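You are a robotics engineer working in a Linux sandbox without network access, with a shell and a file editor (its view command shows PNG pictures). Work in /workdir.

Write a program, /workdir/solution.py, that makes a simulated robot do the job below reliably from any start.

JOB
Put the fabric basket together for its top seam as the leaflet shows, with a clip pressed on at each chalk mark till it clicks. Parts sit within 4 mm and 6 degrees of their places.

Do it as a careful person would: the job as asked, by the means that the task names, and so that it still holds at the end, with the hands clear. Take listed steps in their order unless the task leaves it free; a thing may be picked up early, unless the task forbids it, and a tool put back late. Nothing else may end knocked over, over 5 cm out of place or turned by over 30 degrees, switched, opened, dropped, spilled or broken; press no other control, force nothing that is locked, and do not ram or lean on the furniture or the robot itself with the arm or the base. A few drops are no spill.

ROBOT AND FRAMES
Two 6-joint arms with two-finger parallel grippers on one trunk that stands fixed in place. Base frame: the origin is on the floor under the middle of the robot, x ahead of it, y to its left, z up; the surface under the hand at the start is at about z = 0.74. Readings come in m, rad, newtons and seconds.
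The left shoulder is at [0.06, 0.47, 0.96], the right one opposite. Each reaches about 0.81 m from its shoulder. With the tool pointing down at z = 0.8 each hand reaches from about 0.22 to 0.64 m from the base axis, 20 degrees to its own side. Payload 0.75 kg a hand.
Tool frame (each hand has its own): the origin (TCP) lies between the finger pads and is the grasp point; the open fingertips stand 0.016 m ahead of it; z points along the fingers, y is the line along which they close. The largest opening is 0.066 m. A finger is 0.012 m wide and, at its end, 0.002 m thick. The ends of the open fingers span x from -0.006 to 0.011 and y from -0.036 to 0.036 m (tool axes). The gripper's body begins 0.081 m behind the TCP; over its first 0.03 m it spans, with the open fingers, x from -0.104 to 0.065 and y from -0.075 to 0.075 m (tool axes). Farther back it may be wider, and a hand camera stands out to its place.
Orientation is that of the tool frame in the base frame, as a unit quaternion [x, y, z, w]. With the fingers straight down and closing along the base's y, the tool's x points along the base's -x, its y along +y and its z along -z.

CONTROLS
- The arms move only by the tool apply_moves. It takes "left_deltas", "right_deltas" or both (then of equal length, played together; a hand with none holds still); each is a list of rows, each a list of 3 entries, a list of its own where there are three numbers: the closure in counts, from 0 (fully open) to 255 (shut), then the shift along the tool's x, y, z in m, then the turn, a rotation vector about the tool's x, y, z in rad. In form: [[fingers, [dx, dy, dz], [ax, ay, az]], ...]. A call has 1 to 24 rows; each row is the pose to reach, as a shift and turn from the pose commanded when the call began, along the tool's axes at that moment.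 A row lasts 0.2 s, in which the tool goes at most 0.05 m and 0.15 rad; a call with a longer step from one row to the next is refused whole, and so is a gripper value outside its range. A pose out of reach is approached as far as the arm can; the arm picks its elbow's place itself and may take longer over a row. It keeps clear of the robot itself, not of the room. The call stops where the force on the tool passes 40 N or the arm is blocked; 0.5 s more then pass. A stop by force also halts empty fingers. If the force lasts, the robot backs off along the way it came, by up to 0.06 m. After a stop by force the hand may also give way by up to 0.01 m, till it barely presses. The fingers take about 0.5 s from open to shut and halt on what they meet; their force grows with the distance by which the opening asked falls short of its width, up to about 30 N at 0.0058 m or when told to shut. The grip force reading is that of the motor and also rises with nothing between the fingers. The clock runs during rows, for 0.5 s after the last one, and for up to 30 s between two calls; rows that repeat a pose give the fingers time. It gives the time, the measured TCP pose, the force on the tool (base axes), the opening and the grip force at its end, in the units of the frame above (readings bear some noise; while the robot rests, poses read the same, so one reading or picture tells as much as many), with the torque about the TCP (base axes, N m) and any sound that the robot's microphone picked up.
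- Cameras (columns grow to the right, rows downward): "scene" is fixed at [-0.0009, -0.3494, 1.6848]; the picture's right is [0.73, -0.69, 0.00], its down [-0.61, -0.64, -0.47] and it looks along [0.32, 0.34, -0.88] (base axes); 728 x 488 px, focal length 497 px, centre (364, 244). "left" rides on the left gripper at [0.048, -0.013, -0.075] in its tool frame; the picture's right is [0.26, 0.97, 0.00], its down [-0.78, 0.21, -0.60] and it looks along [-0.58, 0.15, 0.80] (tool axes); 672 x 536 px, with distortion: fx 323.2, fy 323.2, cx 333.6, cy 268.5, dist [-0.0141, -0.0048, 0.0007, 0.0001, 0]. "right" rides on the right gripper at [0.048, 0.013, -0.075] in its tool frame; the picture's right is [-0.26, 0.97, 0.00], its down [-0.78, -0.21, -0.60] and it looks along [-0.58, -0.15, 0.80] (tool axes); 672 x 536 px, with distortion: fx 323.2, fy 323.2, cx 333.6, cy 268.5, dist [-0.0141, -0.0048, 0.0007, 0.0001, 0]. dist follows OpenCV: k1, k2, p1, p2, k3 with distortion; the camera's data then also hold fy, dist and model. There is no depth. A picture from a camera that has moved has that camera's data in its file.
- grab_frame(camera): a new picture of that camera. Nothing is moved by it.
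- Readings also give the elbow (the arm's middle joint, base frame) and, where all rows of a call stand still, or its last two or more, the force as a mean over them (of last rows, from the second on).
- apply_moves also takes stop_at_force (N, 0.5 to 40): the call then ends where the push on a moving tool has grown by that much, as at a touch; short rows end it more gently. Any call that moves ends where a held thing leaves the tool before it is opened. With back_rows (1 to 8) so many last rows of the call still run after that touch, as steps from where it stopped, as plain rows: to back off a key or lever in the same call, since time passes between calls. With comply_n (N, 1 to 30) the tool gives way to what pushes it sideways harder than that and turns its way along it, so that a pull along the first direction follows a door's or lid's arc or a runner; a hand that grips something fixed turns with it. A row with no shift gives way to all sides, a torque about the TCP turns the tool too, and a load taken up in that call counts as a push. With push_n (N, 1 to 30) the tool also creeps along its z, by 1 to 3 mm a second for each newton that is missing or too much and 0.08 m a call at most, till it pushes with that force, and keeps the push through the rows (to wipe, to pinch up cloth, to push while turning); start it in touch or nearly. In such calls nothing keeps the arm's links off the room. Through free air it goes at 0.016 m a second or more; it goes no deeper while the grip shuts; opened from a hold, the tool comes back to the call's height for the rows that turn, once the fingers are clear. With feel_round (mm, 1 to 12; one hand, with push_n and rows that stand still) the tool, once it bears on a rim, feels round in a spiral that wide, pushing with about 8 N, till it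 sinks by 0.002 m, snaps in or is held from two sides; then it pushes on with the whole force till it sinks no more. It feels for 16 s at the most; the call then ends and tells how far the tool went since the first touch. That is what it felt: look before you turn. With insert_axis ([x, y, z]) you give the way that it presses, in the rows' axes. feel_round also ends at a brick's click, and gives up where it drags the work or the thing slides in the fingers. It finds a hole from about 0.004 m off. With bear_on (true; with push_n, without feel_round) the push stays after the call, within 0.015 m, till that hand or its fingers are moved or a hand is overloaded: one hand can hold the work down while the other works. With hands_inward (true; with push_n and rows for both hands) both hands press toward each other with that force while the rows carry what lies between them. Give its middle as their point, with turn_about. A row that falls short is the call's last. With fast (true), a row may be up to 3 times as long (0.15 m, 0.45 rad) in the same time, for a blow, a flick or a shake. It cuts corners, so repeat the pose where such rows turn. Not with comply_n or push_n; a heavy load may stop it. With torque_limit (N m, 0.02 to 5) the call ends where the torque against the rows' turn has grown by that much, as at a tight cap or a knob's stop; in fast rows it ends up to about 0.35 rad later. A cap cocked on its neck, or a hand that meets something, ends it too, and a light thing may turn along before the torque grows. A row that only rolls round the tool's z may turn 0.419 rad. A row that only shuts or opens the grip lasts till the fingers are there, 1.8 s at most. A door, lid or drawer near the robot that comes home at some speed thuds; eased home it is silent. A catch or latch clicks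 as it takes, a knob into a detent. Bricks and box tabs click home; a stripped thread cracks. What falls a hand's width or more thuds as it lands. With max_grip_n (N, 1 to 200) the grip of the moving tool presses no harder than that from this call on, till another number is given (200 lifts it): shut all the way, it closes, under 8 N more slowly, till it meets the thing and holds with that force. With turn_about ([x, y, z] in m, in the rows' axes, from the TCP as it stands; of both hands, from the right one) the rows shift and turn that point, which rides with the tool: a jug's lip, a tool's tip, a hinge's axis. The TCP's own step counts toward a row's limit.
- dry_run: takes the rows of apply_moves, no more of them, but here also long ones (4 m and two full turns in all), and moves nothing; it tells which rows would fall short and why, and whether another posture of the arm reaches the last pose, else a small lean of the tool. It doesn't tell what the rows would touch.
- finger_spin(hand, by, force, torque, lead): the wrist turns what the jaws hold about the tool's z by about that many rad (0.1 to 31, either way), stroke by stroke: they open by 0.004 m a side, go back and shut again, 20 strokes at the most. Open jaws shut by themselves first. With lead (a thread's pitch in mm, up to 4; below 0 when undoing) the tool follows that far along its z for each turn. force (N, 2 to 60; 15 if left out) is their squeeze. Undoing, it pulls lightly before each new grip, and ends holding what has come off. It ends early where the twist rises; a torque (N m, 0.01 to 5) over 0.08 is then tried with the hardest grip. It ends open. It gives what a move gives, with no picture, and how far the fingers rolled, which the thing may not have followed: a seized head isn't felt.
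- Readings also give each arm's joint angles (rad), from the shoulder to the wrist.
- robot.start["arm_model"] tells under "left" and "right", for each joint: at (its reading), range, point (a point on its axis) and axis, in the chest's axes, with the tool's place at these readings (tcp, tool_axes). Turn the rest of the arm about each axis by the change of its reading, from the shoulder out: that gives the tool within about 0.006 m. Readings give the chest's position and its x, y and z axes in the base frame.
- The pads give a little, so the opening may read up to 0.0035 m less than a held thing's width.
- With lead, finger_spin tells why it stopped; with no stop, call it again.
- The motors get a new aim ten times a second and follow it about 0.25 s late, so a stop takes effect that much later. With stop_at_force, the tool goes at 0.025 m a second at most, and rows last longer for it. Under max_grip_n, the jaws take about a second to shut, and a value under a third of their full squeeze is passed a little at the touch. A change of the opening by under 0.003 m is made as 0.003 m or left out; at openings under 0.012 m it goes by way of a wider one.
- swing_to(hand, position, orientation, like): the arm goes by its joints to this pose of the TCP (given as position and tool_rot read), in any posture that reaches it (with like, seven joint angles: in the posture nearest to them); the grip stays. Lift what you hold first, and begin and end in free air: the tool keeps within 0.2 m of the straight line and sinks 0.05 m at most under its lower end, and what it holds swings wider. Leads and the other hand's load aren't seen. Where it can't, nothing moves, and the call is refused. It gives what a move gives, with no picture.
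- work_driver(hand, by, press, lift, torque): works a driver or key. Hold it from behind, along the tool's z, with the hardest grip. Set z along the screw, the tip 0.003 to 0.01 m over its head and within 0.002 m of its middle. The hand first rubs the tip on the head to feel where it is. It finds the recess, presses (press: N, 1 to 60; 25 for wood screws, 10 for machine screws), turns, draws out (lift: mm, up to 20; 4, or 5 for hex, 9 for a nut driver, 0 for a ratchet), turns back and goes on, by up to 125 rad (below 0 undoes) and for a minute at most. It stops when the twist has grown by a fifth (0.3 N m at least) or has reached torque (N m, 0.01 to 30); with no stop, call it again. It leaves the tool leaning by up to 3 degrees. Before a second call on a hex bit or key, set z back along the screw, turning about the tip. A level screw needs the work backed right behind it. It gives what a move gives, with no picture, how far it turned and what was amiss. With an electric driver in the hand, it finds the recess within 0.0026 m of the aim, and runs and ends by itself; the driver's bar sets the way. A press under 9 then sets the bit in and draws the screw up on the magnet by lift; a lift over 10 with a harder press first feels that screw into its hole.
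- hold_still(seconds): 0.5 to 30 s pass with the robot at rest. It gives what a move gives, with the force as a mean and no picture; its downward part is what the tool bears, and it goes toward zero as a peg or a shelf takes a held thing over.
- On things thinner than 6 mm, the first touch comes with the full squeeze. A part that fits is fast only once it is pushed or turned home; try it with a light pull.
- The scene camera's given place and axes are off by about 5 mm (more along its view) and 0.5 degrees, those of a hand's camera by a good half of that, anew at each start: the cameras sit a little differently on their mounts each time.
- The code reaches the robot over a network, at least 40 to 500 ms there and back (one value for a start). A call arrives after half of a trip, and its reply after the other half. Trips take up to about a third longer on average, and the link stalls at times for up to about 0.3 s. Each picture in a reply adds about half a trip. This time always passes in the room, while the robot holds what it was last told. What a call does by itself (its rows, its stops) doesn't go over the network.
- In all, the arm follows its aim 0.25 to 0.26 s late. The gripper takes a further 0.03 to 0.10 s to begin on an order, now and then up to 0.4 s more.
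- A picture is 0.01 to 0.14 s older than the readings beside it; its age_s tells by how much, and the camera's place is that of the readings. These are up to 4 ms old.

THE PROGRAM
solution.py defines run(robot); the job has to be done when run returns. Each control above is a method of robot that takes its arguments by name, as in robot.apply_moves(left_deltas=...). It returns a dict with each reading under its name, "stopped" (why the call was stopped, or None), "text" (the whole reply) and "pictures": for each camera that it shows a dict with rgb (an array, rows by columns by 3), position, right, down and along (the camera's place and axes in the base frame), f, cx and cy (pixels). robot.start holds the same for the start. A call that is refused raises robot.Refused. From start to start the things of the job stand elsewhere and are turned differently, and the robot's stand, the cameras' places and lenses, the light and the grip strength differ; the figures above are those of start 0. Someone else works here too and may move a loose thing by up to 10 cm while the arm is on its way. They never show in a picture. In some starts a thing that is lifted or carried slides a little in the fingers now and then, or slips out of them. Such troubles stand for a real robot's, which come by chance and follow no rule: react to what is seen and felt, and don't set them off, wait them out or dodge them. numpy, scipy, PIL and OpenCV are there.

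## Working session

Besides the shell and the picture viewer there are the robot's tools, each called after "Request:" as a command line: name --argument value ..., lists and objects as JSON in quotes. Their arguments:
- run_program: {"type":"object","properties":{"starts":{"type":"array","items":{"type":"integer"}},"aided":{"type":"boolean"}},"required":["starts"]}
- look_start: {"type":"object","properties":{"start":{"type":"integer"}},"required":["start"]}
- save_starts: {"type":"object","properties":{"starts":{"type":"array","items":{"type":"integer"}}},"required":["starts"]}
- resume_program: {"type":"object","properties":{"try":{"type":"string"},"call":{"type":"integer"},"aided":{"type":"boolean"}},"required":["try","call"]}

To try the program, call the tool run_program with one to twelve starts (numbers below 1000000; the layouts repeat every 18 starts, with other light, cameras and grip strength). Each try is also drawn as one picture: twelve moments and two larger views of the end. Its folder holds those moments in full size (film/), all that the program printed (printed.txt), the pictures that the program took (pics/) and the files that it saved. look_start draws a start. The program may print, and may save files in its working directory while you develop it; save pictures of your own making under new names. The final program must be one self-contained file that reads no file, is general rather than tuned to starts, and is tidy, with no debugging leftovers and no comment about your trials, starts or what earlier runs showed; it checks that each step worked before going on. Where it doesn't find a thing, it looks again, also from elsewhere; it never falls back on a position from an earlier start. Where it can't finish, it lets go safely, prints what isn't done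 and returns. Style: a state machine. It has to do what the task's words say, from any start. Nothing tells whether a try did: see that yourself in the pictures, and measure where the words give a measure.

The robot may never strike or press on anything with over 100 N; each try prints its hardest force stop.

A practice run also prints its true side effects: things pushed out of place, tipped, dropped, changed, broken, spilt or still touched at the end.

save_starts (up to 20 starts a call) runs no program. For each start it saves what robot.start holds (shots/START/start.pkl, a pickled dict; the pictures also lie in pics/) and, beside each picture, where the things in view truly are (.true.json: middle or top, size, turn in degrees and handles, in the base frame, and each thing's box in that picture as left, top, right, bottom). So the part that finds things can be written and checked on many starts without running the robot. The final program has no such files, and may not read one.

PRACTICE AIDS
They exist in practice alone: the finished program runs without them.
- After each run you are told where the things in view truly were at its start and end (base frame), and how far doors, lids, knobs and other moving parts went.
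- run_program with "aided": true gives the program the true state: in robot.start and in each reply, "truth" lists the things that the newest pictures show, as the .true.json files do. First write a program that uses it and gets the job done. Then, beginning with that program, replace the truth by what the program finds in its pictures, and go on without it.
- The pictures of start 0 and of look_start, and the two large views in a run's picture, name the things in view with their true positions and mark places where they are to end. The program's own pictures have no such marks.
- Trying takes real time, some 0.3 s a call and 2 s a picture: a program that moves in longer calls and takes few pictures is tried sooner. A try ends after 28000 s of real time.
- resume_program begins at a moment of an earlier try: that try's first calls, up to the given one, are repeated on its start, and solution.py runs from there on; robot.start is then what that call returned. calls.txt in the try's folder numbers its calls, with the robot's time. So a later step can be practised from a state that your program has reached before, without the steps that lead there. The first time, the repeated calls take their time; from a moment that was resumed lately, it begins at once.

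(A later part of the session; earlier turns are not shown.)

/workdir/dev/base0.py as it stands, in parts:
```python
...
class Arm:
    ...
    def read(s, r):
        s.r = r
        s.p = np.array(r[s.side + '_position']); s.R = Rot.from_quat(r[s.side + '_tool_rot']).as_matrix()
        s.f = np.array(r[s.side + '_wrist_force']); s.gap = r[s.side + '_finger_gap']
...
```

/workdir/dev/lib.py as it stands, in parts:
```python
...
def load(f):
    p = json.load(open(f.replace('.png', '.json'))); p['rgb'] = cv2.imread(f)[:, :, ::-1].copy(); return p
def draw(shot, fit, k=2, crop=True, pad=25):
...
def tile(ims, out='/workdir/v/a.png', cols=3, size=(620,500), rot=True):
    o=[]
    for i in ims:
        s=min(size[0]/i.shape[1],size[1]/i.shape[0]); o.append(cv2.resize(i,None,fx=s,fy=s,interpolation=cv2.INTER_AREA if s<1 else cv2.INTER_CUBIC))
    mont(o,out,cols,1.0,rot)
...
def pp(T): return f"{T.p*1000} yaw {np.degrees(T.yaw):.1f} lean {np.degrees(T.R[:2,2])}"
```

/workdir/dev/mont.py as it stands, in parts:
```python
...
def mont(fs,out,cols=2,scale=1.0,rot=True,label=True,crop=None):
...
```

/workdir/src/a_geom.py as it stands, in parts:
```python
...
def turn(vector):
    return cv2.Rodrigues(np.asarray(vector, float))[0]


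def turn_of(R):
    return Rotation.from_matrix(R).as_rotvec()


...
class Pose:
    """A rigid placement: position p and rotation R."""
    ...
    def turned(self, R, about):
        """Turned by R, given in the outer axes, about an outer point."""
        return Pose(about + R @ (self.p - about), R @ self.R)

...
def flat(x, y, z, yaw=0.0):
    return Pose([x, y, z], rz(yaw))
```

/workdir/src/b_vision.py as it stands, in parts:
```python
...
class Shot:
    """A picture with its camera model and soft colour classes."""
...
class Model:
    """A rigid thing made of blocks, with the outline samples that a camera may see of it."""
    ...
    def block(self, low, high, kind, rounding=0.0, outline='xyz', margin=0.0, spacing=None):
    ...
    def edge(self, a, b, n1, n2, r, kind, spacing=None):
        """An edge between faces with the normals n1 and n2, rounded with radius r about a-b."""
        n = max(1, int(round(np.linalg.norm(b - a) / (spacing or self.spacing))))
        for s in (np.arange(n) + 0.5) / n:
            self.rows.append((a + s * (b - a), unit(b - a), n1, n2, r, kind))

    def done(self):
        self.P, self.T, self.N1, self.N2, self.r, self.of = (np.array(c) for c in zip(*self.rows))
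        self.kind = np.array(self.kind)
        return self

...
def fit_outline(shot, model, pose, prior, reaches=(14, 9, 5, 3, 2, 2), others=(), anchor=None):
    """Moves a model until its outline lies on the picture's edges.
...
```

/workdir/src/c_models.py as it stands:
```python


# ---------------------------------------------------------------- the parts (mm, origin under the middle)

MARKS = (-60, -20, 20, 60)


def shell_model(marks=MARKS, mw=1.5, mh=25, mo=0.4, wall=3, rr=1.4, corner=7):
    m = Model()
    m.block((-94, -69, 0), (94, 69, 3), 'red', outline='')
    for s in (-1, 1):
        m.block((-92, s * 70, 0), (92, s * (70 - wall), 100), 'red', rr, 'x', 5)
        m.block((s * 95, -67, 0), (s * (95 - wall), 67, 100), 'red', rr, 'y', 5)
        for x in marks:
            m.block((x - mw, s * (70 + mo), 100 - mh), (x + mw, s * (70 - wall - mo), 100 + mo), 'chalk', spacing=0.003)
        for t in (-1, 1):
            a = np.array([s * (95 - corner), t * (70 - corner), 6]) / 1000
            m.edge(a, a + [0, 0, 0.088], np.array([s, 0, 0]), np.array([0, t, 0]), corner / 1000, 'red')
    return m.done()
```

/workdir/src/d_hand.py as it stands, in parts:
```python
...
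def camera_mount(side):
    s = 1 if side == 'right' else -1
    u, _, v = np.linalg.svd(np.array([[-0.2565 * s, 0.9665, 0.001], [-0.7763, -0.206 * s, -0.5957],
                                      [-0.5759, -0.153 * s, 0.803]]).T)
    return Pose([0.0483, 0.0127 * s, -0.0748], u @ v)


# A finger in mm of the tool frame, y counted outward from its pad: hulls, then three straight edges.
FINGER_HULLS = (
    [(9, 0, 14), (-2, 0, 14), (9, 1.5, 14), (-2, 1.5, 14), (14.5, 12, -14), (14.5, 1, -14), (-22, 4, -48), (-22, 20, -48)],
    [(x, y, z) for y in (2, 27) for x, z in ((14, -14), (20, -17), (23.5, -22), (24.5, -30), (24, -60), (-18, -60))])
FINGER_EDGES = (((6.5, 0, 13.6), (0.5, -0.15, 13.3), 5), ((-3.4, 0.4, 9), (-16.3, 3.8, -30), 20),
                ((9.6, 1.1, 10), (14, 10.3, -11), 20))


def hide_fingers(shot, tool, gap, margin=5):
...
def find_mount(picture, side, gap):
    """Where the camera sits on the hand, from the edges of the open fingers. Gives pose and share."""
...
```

View /workdir/v/a.png

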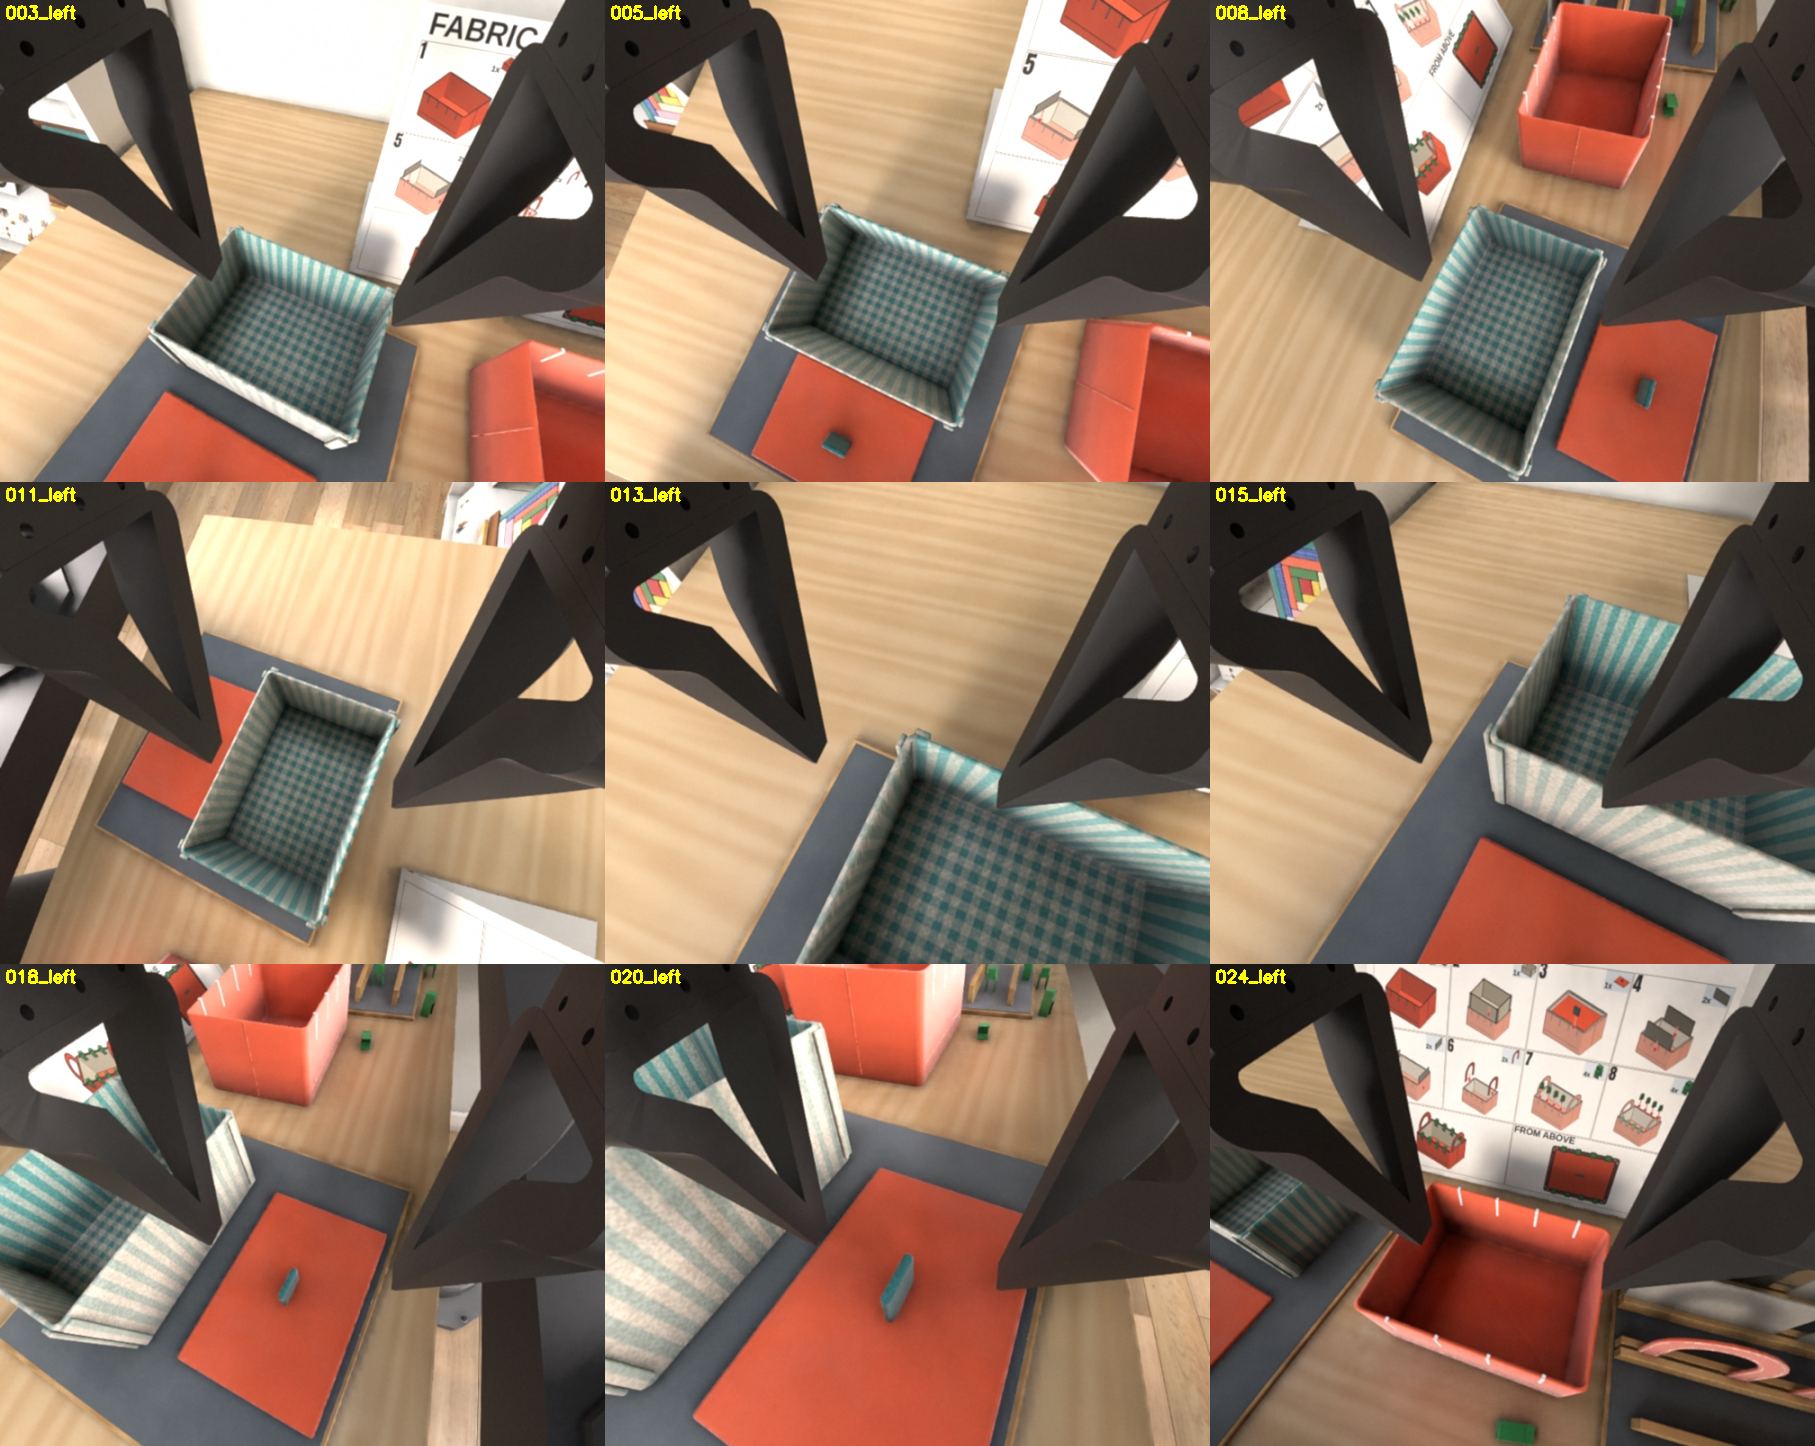

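View /workdir/v/b.png

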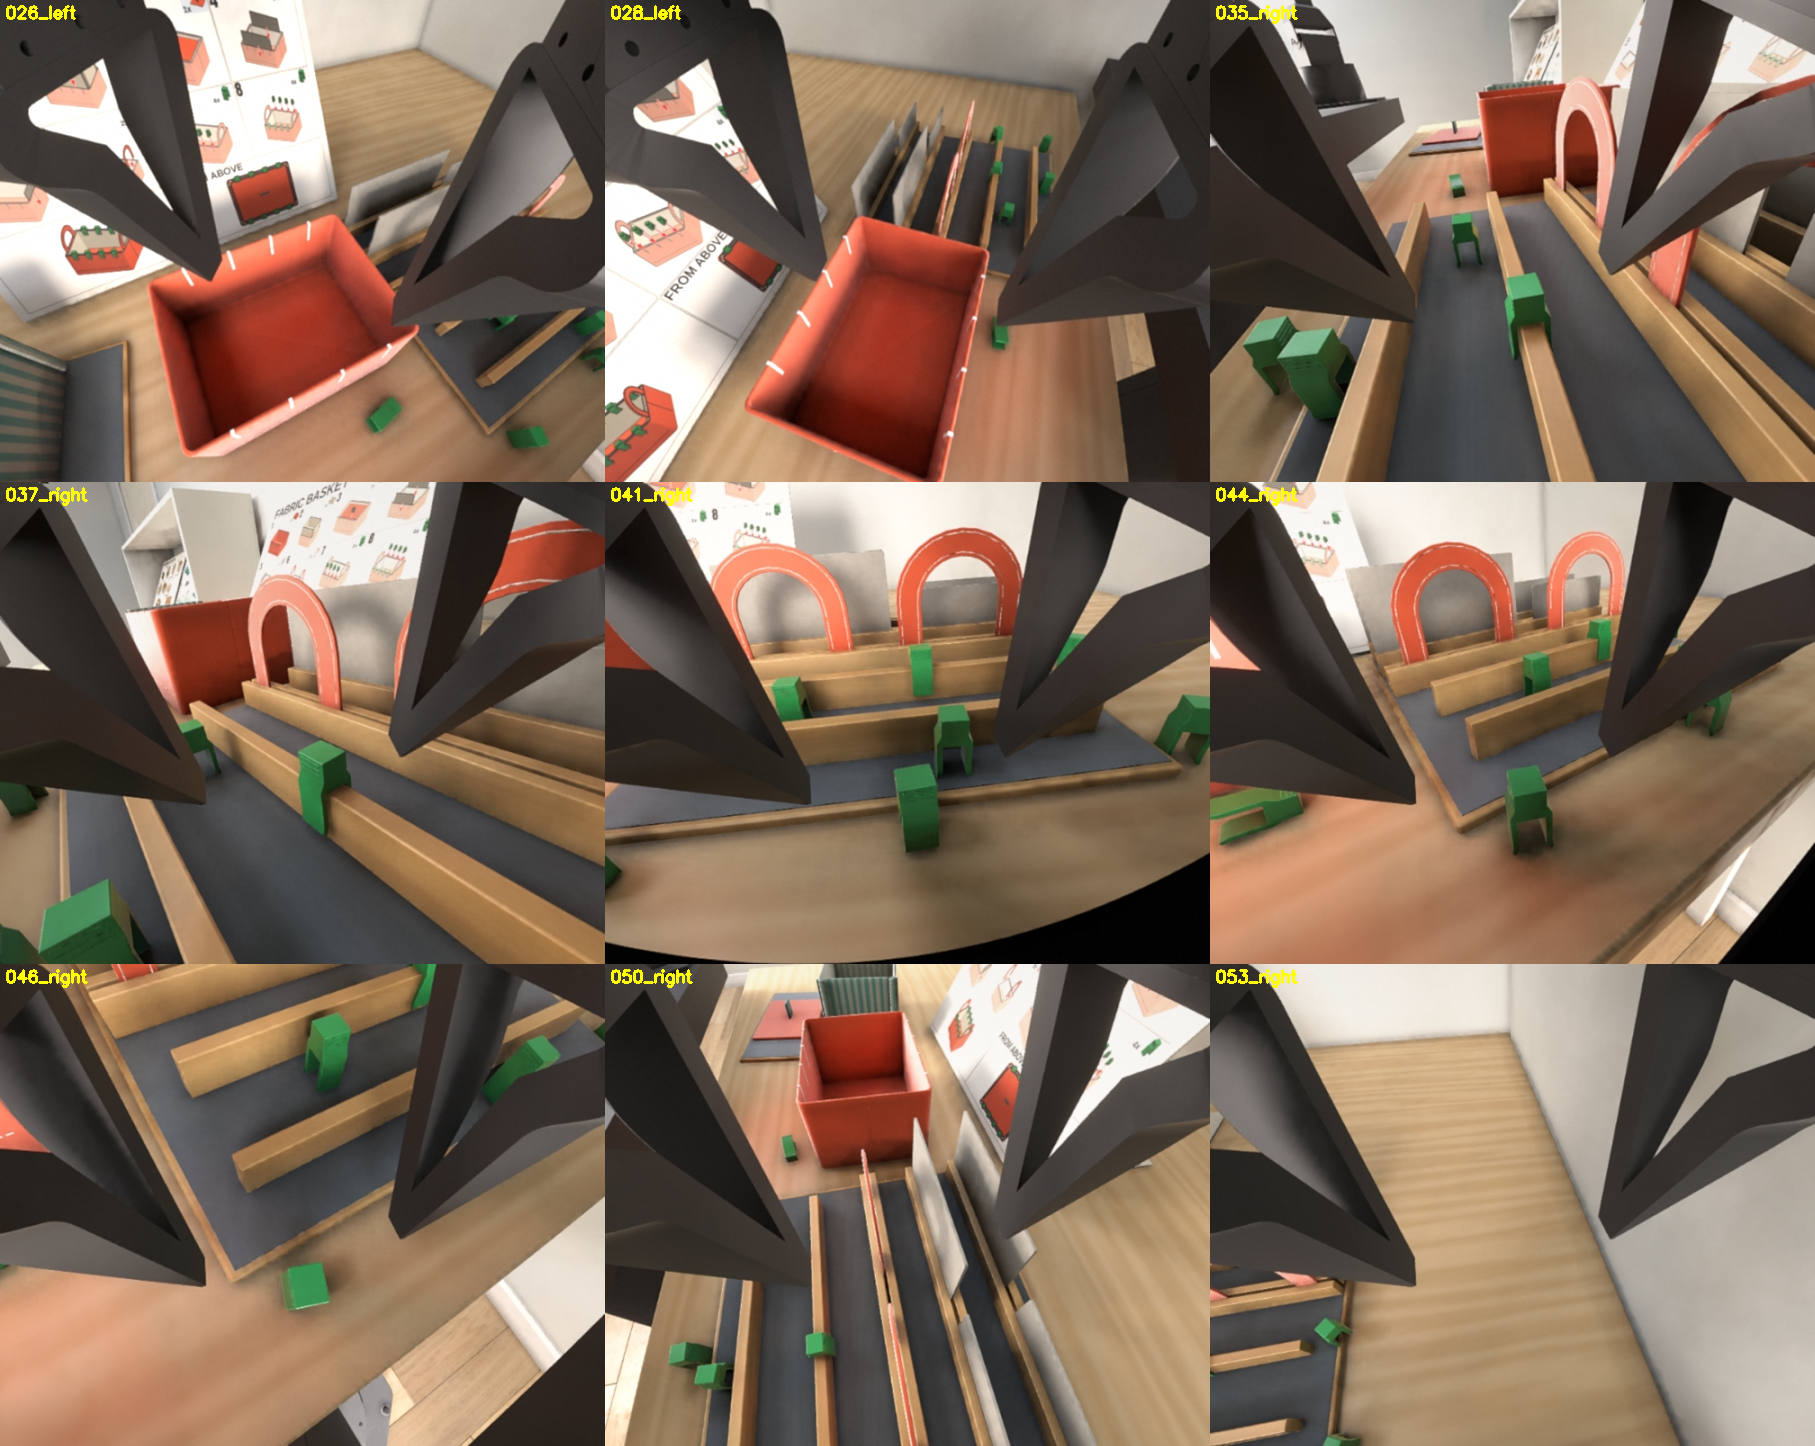

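View /workdir/v/c.png

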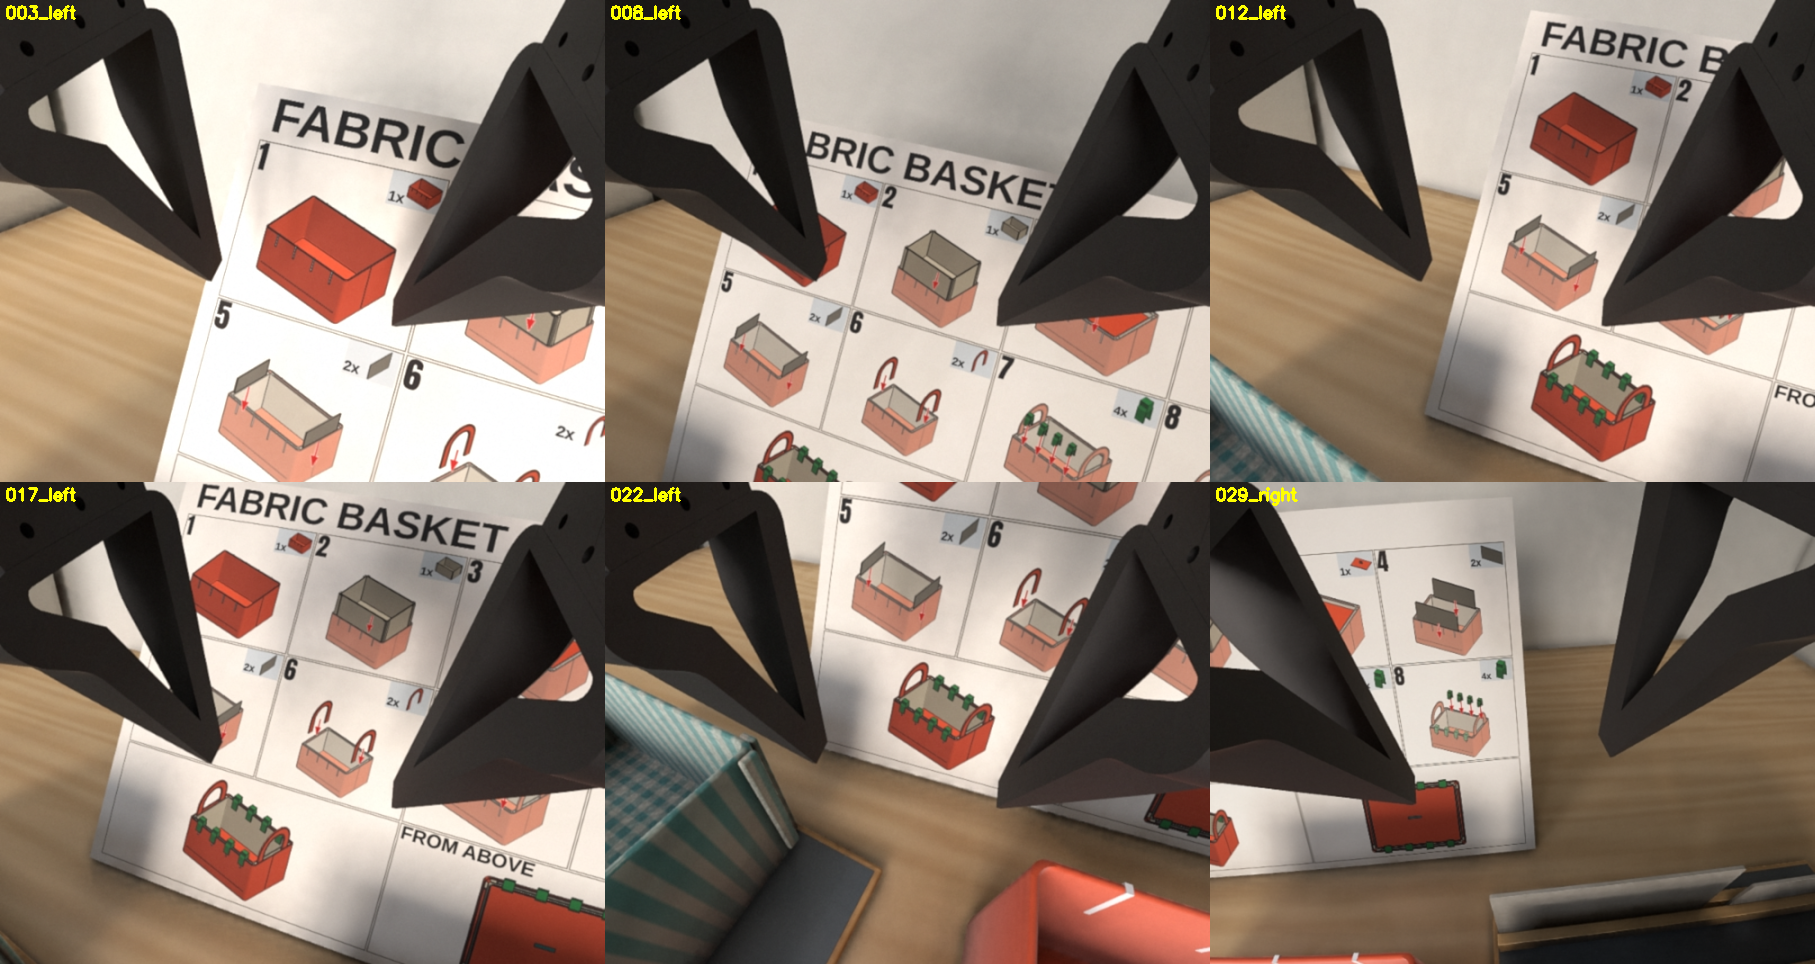

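```bash
cd /workdir; cat > dev/zoom.py <<'E'
import cv2,sys,numpy as np
sys.path.insert(0,'/workdir/dev')
from mont import mont
# args: file:x0,y0,x1,y1 (in rotated coordinates) ...
ims=[]
S=int(sys.argv[1]); cols=int(sys.argv[2])
for a in sys.argv[3:]:
    f,b=a.split(':'); b=[int(x) for x in b.split(',')]
    i=cv2.imread(f)
    if 'scene' not in f and 'film' not in f: i=cv2.rotate(i,cv2.ROTATE_180)
    i=i[b[1]:b[3],b[0]:b[2]]; s=S/max(i.shape[:2])
    ims.append(cv2.resize(i,None,fx=s,fy=s,interpolation=cv2.INTER_CUBIC))
mont(ims,'/workdir/v/a.png',cols,1.0,False)
E
P=runs/005_start0/pics; python dev/zoom.py 520 3 $P/020_left.png:170,50,340,240 $P/015_left.png:270,250,390,380 $P/013_left.png:300,260,400,360 $P/018_left.png:0,330,190,440 runs/004_start0/pics/022_left.png:110,260,260,430 $P/020_left.png:0,400,100,500
```

```text
(no output)
```

View /workdir/v/a.png

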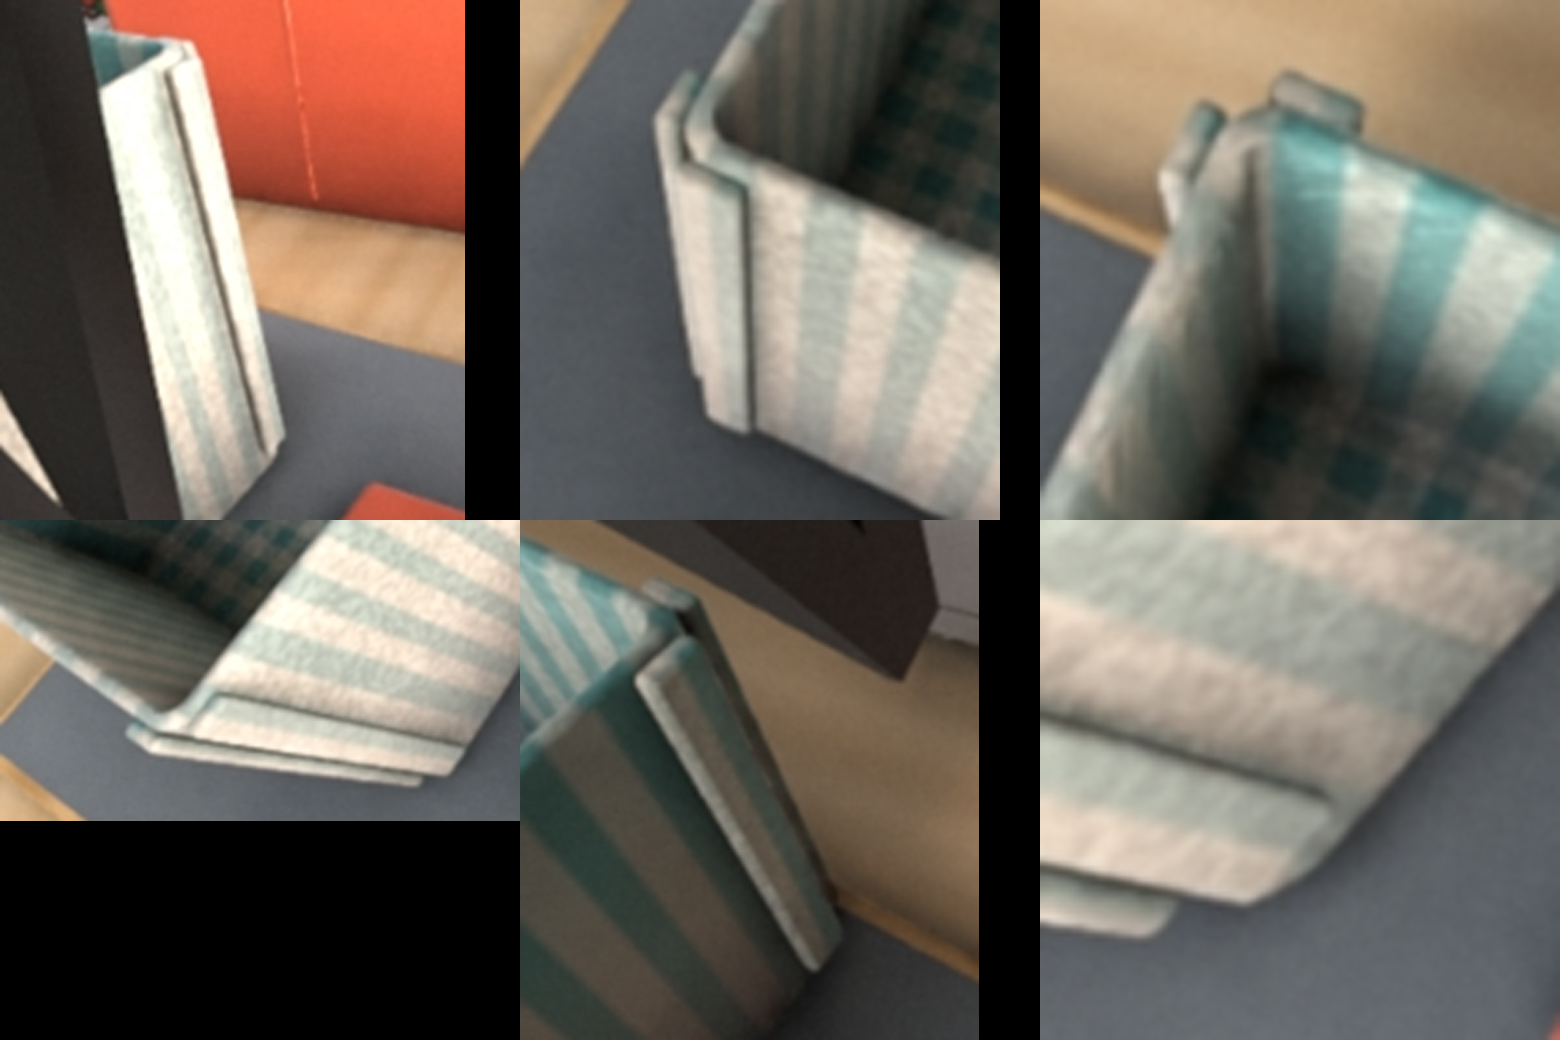

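```bash
cd /workdir; cat dev/t5.py; python - <<'E'
import re
s=open('src/d_hand.py').read()
a=s.index('FINGER_HULLS = ('); b=s.index('FINGER_EDGES')
s=s[:a]+'''FINGER_HULLS = (
    [(9, 0, 14), (-2, 0, 14), (9, 1.5, 14), (-2, 1.5, 14), (14.5, 12, -14), (14, 1, -14), (-22, 4, -48), (-22, 20, -48),
     (14, 2, -48), (14, 24, -48)],
    [(x, y, z) for x, z, low, high in ((14.5, -16, 1, 12), (22, -42, 4, 24), (27.5, -48, 5, 27), (28, -54, 5, 27),
                                       (20, -64, 3, 27), (-24, -64, 3, 27)) for y in (low, high)])
'''+s[b:]
open('src/d_hand.py','w').write(s)
E
cat > dev/t6.py <<'E'
exec(open('/workdir/dev/lib.py').read())
M=pickle.load(open('/workdir/dev/mount.pkl','rb')) if 0 else None
ims=[]
for s in (0,3):
    log=pickle.load(open(f'/workdir/runs/007_start{s}/log.pkl','rb'))
    for side in ('right',):
        F=[l for l in log if l['side']==side and l['tag']=='finger']
        mt,sh=find_mount(F[0]['pic'],side,F[0]['gap'])
        for l in F[:4]:
            shot=Shot(l['pic'],mt); hide_fingers(shot,Pose(),l['gap'],margin=1)
            im=np.clip((shot.rgb[:,:,::-1]/255)**0.5*255,0,255).astype(np.uint8).copy()
            cs,_=cv2.findContours((shot.free>0).astype(np.uint8),cv2.RETR_LIST,cv2.CHAIN_APPROX_NONE)
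            cv2.drawContours(im,cs,-1,(0,255,0),1); ims.append(im)
mont(ims,'/workdir/v/a.png',4,0.7)
E
python dev/t6.py
```

```text
exec(open('/workdir/dev/lib.py').read())
ims=[];mount={}
for s in (0,3,10,14):
    log=pickle.load(open(f'runs/007_start{s}/log.pkl','rb'))
    for side in ('left','right'):
        N=camera_mount(side); X=[]
        for l in log:
            if l['side']==side and l['gap']>0.06:
                C,share=find_mount(l['pic'],side,l['gap']); X.append(np.r_[(C.p-N.p)*1000,np.degrees(turn_of(C.R@N.R.T)),share])
                mount.setdefault((s,side),C)
        X=np.array(X); print(s,side,X[0],np.median(X,0),X.std(0))
    for l in log[:8]:
        if s==0 and l['gap'] in (0.066,0.022,0):
            sh=Shot(l['pic'],mount[s,l['side']]); hide_fingers(sh,Pose(),l['gap'])
            im=sh.rgb[:,:,::-1].astype(np.uint8).copy(); cs,_=cv2.findContours((sh.free>0.5).astype(np.uint8),cv2.RETR_LIST,cv2.CHAIN_APPROX_NONE); cv2.drawContours(im,cs,-1,(0,255,0),1); ims.append(im)
pickle.dump(mount and {k:(v.p,v.R) for k,v in mount.items()},open('dev/mount.pkl','wb'))
tile(ims,cols=3,size=(470,380),rot=False)
```

View /workdir/v/a.png

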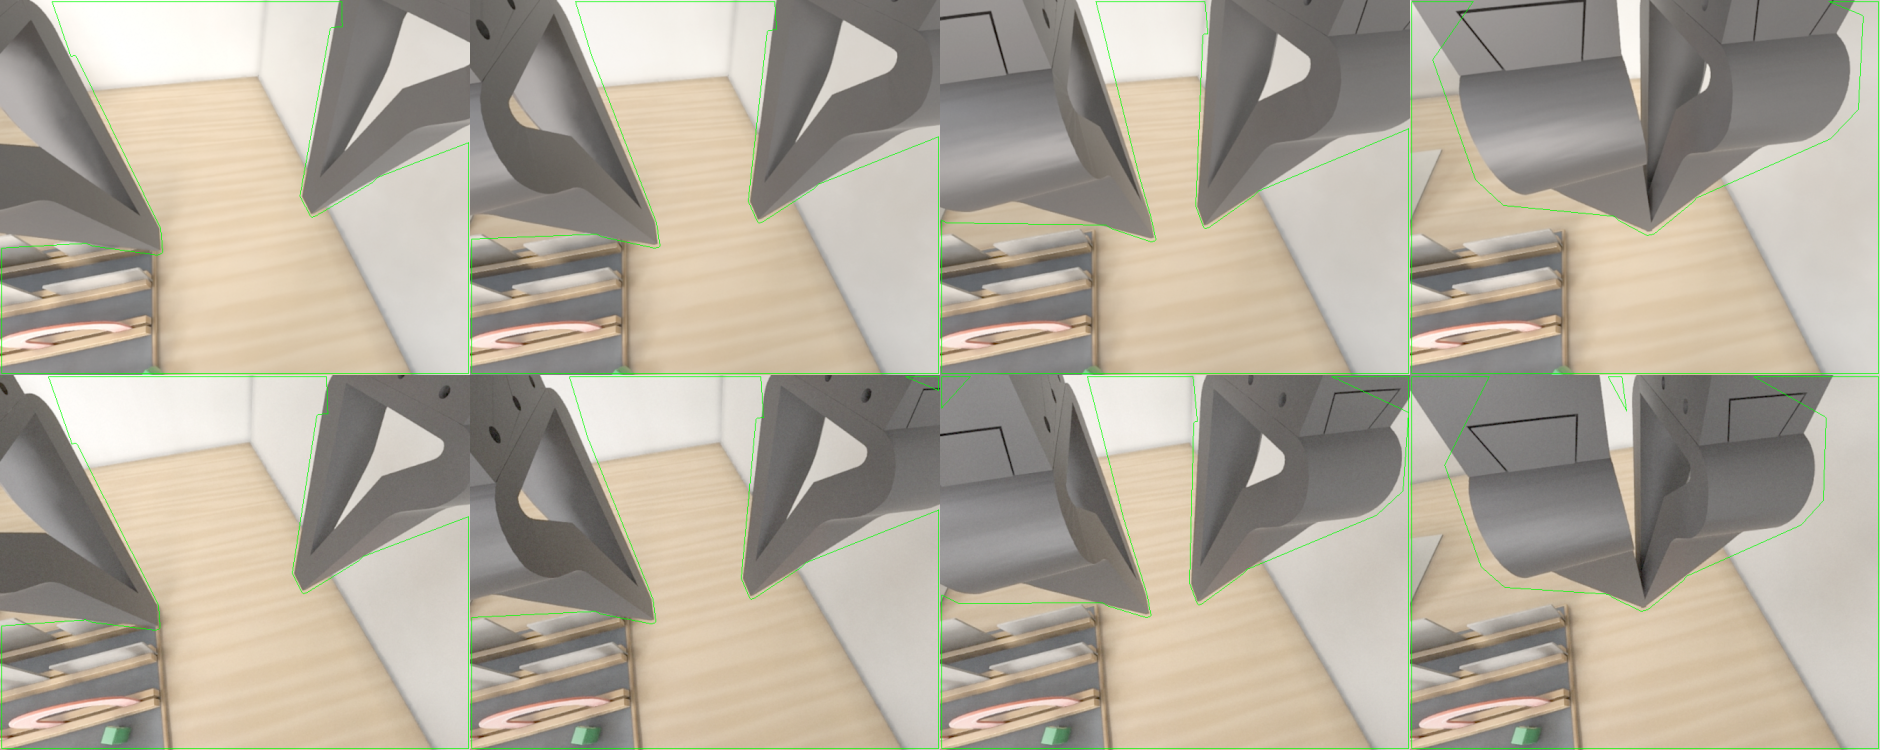

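```bash
cd /workdir; python - <<'E'
s=open('src/d_hand.py').read()
s=s.replace("""(20, -64, 3, 27), (-24, -64, 3, 27)) for y in (low, high)])""","""(20, -64, 3, 27), (-24, -64, 3, 27)) for y in (low, high)],
    [(x, y, z) for x, z in ((19, -58), (19, -70), (-30, -58), (-30, -70)) for y in (-2, 34)])""")
open('src/d_hand.py','w').write(s)
s=open('src/c_models.py').read()
s=s.replace("(-60, -20, 20, 60)","(-63, -21, 21, 63)")
open('src/c_models.py','w').write(s)
E
cat > dev/t7.py <<'E'
exec(open('/workdir/dev/lib.py').read())
model=shell_model(); out=[]; ims=[]
for s in (0,3,10,14):
    log=pickle.load(open(f'/workdir/runs/007_start{s}/log.pkl','rb'))
    for side in ('left','right'):
        X=[]; N=camera_mount(side)
        for l in log:
            if l['side']==side and l['gap']>0.06:
                C,share=find_mount(l['pic'],side,l['gap']); X.append(np.r_[C.p,turn_of(C.R@N.R.T)])
        X=np.median(X,0); mt=Pose(X[:3],turn(X[3:])@N.R)
        for l in log:
            if l['side']!=side or l['tag']!='shell': continue
            c,yaw=l['shell']
            if abs(c[2]-0.79)>0.001: continue
            tool=Pose(l['p'],l['R']); shot=Shot(l['pic'],tool*mt); hide_fingers(shot,tool,l['gap'])
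            T=flat(c[0],c[1],0.74,rad(yaw))
            # coarse: align centroid of red by rotating about camera
            best=None
            for dx in (0,-0.06,0.06):
              for dy in (0,-0.06,0.06):
                T0=T.turned(turn(shot.camera.R@[dx,dy,0]),shot.camera.p)
                f=fit_outline(shot,model,T0,(0.03,)*3+(0.08,)*3,reaches=(22,14,9,5,3,2,2))
                if best is None or f.count>best.count: best=f
                if best.share>0.8: break
              if best.share>0.8: break
            f=best
            print(s,side,f'{f.share:.2f}',f.count,pp(Pose(f.pose.p-T.p,f.pose.R@T.R.T)))
            if f.share>0.6: out.append(dict(s=s,side=side,q=l['q'],tool=(tool.p,tool.R),mt=(mt.p,mt.R),T=(T.p,T.R),F=(f.pose.p,f.pose.R),spread=f.spread,pic=l['pic'],gap=l['gap'],cmd=(l['cp'],l['cR'])))
pickle.dump(out,open('/workdir/dev/fits.pkl','wb'))
E
time python dev/t7.py
```

```text
0 left 0.84 207 [ 5.14 11.06  1.21] yaw -1.2 lean [-0.41 -1.85]
0 left 0.78 193 [ 3.77 10.32  0.26] yaw -1.3 lean [-0.21 -1.75]
0 left 0.77 162 [ 1.09 10.33 -0.11] yaw -1.3 lean [ 0.3  -1.84]
0 left 0.73 185 [-3.53 10.15 -4.65] yaw -2.1 lean [ 0.55 -1.5 ]
0 left 0.81 178 [-2.15 10.97 -1.19] yaw -1.6 lean [ 1.04 -1.72]
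0 left 0.89 239 [ 5.39 10.   -2.99] yaw -1.6 lean [-1.01 -1.78]
0 left 0.88 180 [ 1.5   9.02 -1.49] yaw -1.9 lean [-0.42 -1.94]
0 left 0.85 194 [7.57 9.42 3.95] yaw -1.5 lean [-1.39 -2.29]
0 left 0.90 173 [ 2.51 12.82 -1.59] yaw -1.6 lean [-0.11 -1.66]
0 right 0.92 250 [-8.05  4.22  1.78] yaw -2.9 lean [ 1.17 -2.11]
0 right 0.69 181 [-0.26  4.51  9.21] yaw -3.1 lean [ 1.84 -1.85]
0 right 0.87 240 [-11.49   2.37  -3.56] yaw -2.5 lean [ 1.6  -1.85]
0 right 0.77 151 [0.58 7.56 2.64] yaw -2.9 lean [-0.46 -1.76]
0 right 0.88 187 [1.49 7.49 1.45] yaw -2.5 lean [-0.34 -1.27]
0 right 0.74 195 [-1.84  9.04  2.51] yaw -2.8 lean [-0.35 -2.57]
0 right 0.80 144 [4.61 6.72 4.42] yaw -3.1 lean [-0.8  -1.48]
0 right 0.86 207 [6.02 6.61 4.62] yaw -3.2 lean [-0.79 -1.64]
0 right 0.80 152 [ 1.24 10.96  0.48] yaw -2.8 lean [-0.86 -2.31]
0 right 0.94 173 [ 4.59 12.04  3.49] yaw -2.8 lean [-1.03 -2.32]
0 right 0.86 179 [ 2.46 12.34  3.3 ] yaw -2.8 lean [-0.35 -2.63]
0 right 0.94 155 [3.59 8.62 4.77] yaw -3.1 lean [-0.78 -2.37]
0 right 0.82 169 [ 0.83 11.72  2.52] yaw -2.7 lean [-0.89 -2.85]
0 right 0.67 168 [0.6  9.46 1.09] yaw -2.6 lean [-1.08 -2.41]
0 right 0.93 193 [-1.69 17.74  0.36] yaw -2.3 lean [-0.15 -2.96]
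3 left 0.88 225 [-12.17  -4.66   2.21] yaw 1.9 lean [2.25 1.77]
3 left 0.74 165 [-8.88 -6.2   4.25] yaw 2.3 lean [1.96 2.29]
3 left 0.91 194 [-6.6  -8.93  6.22] yaw 2.4 lean [1.81 2.64]
3 left 0.77 202 [-0.08 -9.24 11.49] yaw 2.4 lean [1.57 2.89]
3 left 0.86 212 [-5.01 -9.73 10.28] yaw 2.1 lean [1.57 2.64]
3 left 0.89 241 [-9.7  -3.6   1.39] yaw 2.5 lean [2.09 2.78]
3 left 0.86 153 [-6.06 -0.04  3.34] yaw 3.2 lean [2.07 2.48]
3 left 0.88 182 [-11.73   0.02  -1.74] yaw 2.9 lean [2.31 2.17]
3 left 0.94 165 [-9.21 -6.74  7.86] yaw 2.1 lean [2.26 2.07]
3 right 0.93 248 [4.32 3.47 6.52] yaw -0.1 lean [-1.52 -0.7 ]
3 right 0.63 166 [ 3.97 -1.31  0.82] yaw -0.1 lean [-1.04  0.05]
3 right 0.90 244 [2.21 5.37 6.51] yaw 0.1 lean [-1.29 -0.68]
3 right 0.89 160 [ 3.37 -4.69  3.87] yaw 0.3 lean [-0.84  0.89]
3 right 0.96 181 [ 4.79 -5.31  1.92] yaw 0.3 lean [-0.68  0.85]
3 right 0.80 210 [ 4.24 -4.15  5.89] yaw 0.0 lean [-0.81  1.04]
3 right 0.78 164 [ 2.27 -4.97  2.85] yaw -0.2 lean [-0.59  0.97]
3 right 0.88 214 [ 1.69 -4.58  2.86] yaw 0.3 lean [-0.46  0.85]
3 right 0.86 161 [4.55 0.46 3.95] yaw 0.5 lean [-0.9   0.38]
3 right 0.92 175 [ 3.88 -2.08  2.55] yaw 0.6 lean [-0.91  0.02]
3 right 0.93 185 [ 3.09 -3.52  3.32] yaw 0.5 lean [-0.84  0.77]
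3 right 0.88 149 [ 1.7  -2.48  4.1 ] yaw 0.7 lean [-0.4   0.69]
3 right 0.82 164 [3.28 2.89 5.29] yaw 0.6 lean [-0.84  0.17]
3 right 0.87 212 [ 5.58 -0.24  5.98] yaw 0.7 lean [-1.31  0.4 ]
3 right 0.95 191 [ 4.52 -4.41  3.36] yaw 0.2 lean [-0.93  1.56]
10 left 0.92 207 [ 7.67 -8.92  3.03] yaw -1.7 lean [-2.07  0.71]
10 left 0.91 198 [ 6.6  -7.46  2.74] yaw -1.6 lean [-1.9   0.62]
10 left 0.87 228 [ 8.63 -1.39  2.33] yaw -1.4 lean [-2.68 -0.08]
10 left 0.80 177 [ 6.92 -4.31 -0.56] yaw -1.2 lean [-2.74  0.81]
10 left 0.88 234 [  6.93 -13.69  11.4 ] yaw -2.2 lean [-3.12  0.49]
10 left 0.95 187 [ 3.58 -7.55  6.36] yaw -2.4 lean [-2.92  0.32]
10 left 0.82 168 [  4.01 -11.65   7.42] yaw -2.7 lean [-2.31 -0.1 ]
10 left 0.93 175 [11.66 -1.81  0.47] yaw -1.5 lean [-4.13 -0.14]
10 right 0.97 262 [-0.81 -6.92 -0.68] yaw -0.9 lean [-0.36 -0.45]
10 right 0.75 194 [-0.86 -5.24 -0.4 ] yaw -0.7 lean [0.76 0.19]
10 right 0.91 244 [-0.61 -4.54  1.13] yaw -0.8 lean [-0.12 -0.48]
10 right 0.88 162 [-4.33 -1.81  2.27] yaw -1.5 lean [0.85 0.32]
10 right 0.96 193 [-2.95 -3.17  2.48] yaw -1.4 lean [0.7  1.04]
10 right 0.84 219 [-3.85 -1.12  0.09] yaw -1.6 lean [ 0.87 -0.35]
10 right 0.82 148 [-3.06 -0.69  2.11] yaw -1.5 lean [ 0.86 -0.02]
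10 right 0.88 215 [-1.76 -0.26  1.65] yaw -1.4 lean [0.61 0.13]
10 right 0.81 154 [-0.75  2.05  1.7 ] yaw -1.7 lean [-0.15 -0.64]
10 right 0.96 182 [-0.58  1.46  1.41] yaw -1.6 lean [ 0.05 -0.72]
10 right 0.79 170 [-1.83  0.89  0.76] yaw -1.7 lean [ 0.09 -0.28]
10 right 0.90 148 [-1.52  1.36  1.34] yaw -1.4 lean [ 0.82 -0.8 ]
10 right 0.87 176 [-4.24  1.89  4.91] yaw -2.3 lean [ 2.34 -0.09]
10 right 0.79 194 [ 0.2  -2.67  1.88] yaw -1.8 lean [-0.15  0.03]
10 right 0.97 195 [-2.99 -0.41  0.49] yaw -1.8 lean [-0.03  0.61]
14 left 0.80 196 [-0.98 11.97 -7.3 ] yaw -1.3 lean [-0.44 -2.09]
14 left 0.91 241 [ 7.05  7.93 -1.05] yaw -1.2 lean [-1.87 -1.92]
14 left 0.87 174 [ 2.82  7.62 -1.22] yaw -1.6 lean [-1.51 -2.06]
14 left 0.87 191 [9.66 6.89 5.08] yaw -1.1 lean [-2.36 -2.77]
14 right 0.93 252 [ 6.82 -1.43  4.31] yaw -2.9 lean [-0.84 -1.37]
14 right 0.73 192 [ 5.6  -2.96  1.02] yaw -3.0 lean [ 0.56 -0.26]
14 right 0.90 242 [3.24 1.64 4.22] yaw -2.4 lean [-1.09 -1.93]
real	0m22.270s
user	0m21.412s
sys	0m0.963s
```

```bash
cd /workdir; cat > dev/t8.py <<'E'
exec(open('/workdir/dev/lib.py').read())
D=pickle.load(open('/workdir/dev/fits.pkl','rb'))
shots=[]
for d in D[::2]:
    tool=Pose(*d['tool']); shot=Shot(d['pic'],tool*Pose(*d['mt'])); hide_fingers(shot,tool,d['gap']); shots.append([shot,Pose(*d['F'])])
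def make(x):
    L,W,H,wall,rr,corner,m1,m2,mw,mh,mo=x
    m = Model()
    m.block((-L+1, -W+1, 0), (L-1, W-1, 3), 'red', outline='')
    for s in (-1, 1):
        m.block((-L+3, s * W, 0), (L-3, s * (W - wall), H), 'red', rr, 'x', 5)
        m.block((s * L, -W+3, 0), (s * (L - wall), W-3, H), 'red', rr, 'y', 5)
        for xx in (-m2,-m1,m1,m2):
            m.block((xx - mw, s * (W + mo), H - mh), (xx + mw, s * (W - wall - mo), H + mo), 'chalk', spacing=0.003)
        for t in (-1, 1):
            a = np.array([s * (L - corner), t * (W - corner), 6]) / 1000
            m.edge(a, a + [0, 0, 0.088], np.array([s, 0, 0]), np.array([0, t, 0]), corner / 1000, 'red')
    return m.done()
x=np.array([95,70,100,3,1.4,7,21,63,1.5,25,0.4])
def cost(x,keep=False):
    m=make(x); c=[]
    for s in shots:
        f=fit_outline(s[0],m,s[1],(0.03,)*3+(0.1,)*3,reaches=(2.5,))
        c.append(np.mean(np.minimum(f.debug[4]**2,1.5)))
        if keep: s[1]=f.pose
    return np.mean(c)
steps=[0,0.3,0.4,0.4,0.3,1,0.3,0.3,0.2,1,0.2]
c0=cost(x,True); c0=cost(x,True); print(c0)
for it in range(3):
    for i,st in enumerate(steps):
        if not st: continue
        e=np.eye(len(x))[i]*st; a,b=cost(x-e),cost(x+e)
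        cur=a+b-2*c0
        t=np.clip((a-b)/(2*cur),-2,2) if cur>0 else np.sign(a-b)
        c=cost(x+t*e)
        if c<c0: x=x+t*e; c0=c
    c0=cost(x,True); print(x,c0,flush=True)
m=make(x)
tile([draw(s[0],fit_outline(s[0],m,s[1],(0.03,)*3+(0.1,)*3,reaches=(3,2)),3) for s in shots[::6]][:6],cols=3)
E
time python dev/t8.py
```

```text
0.23201128031025256
[95.   70.16 99.6   2.92  1.58  6.37 21.   63.    1.41 26.    0.43] 0.20727298846570394
[95.   70.13 99.49  2.87  1.58  6.31 20.99 63.05  1.37 27.    0.47] 0.1954454095199409
[95.   70.14 99.36  2.87  1.58  6.35 20.99 63.05  1.35 28.    0.44] 0.18365868917285585
real	0m38.734s
user	0m38.332s
sys	0m0.653s
```

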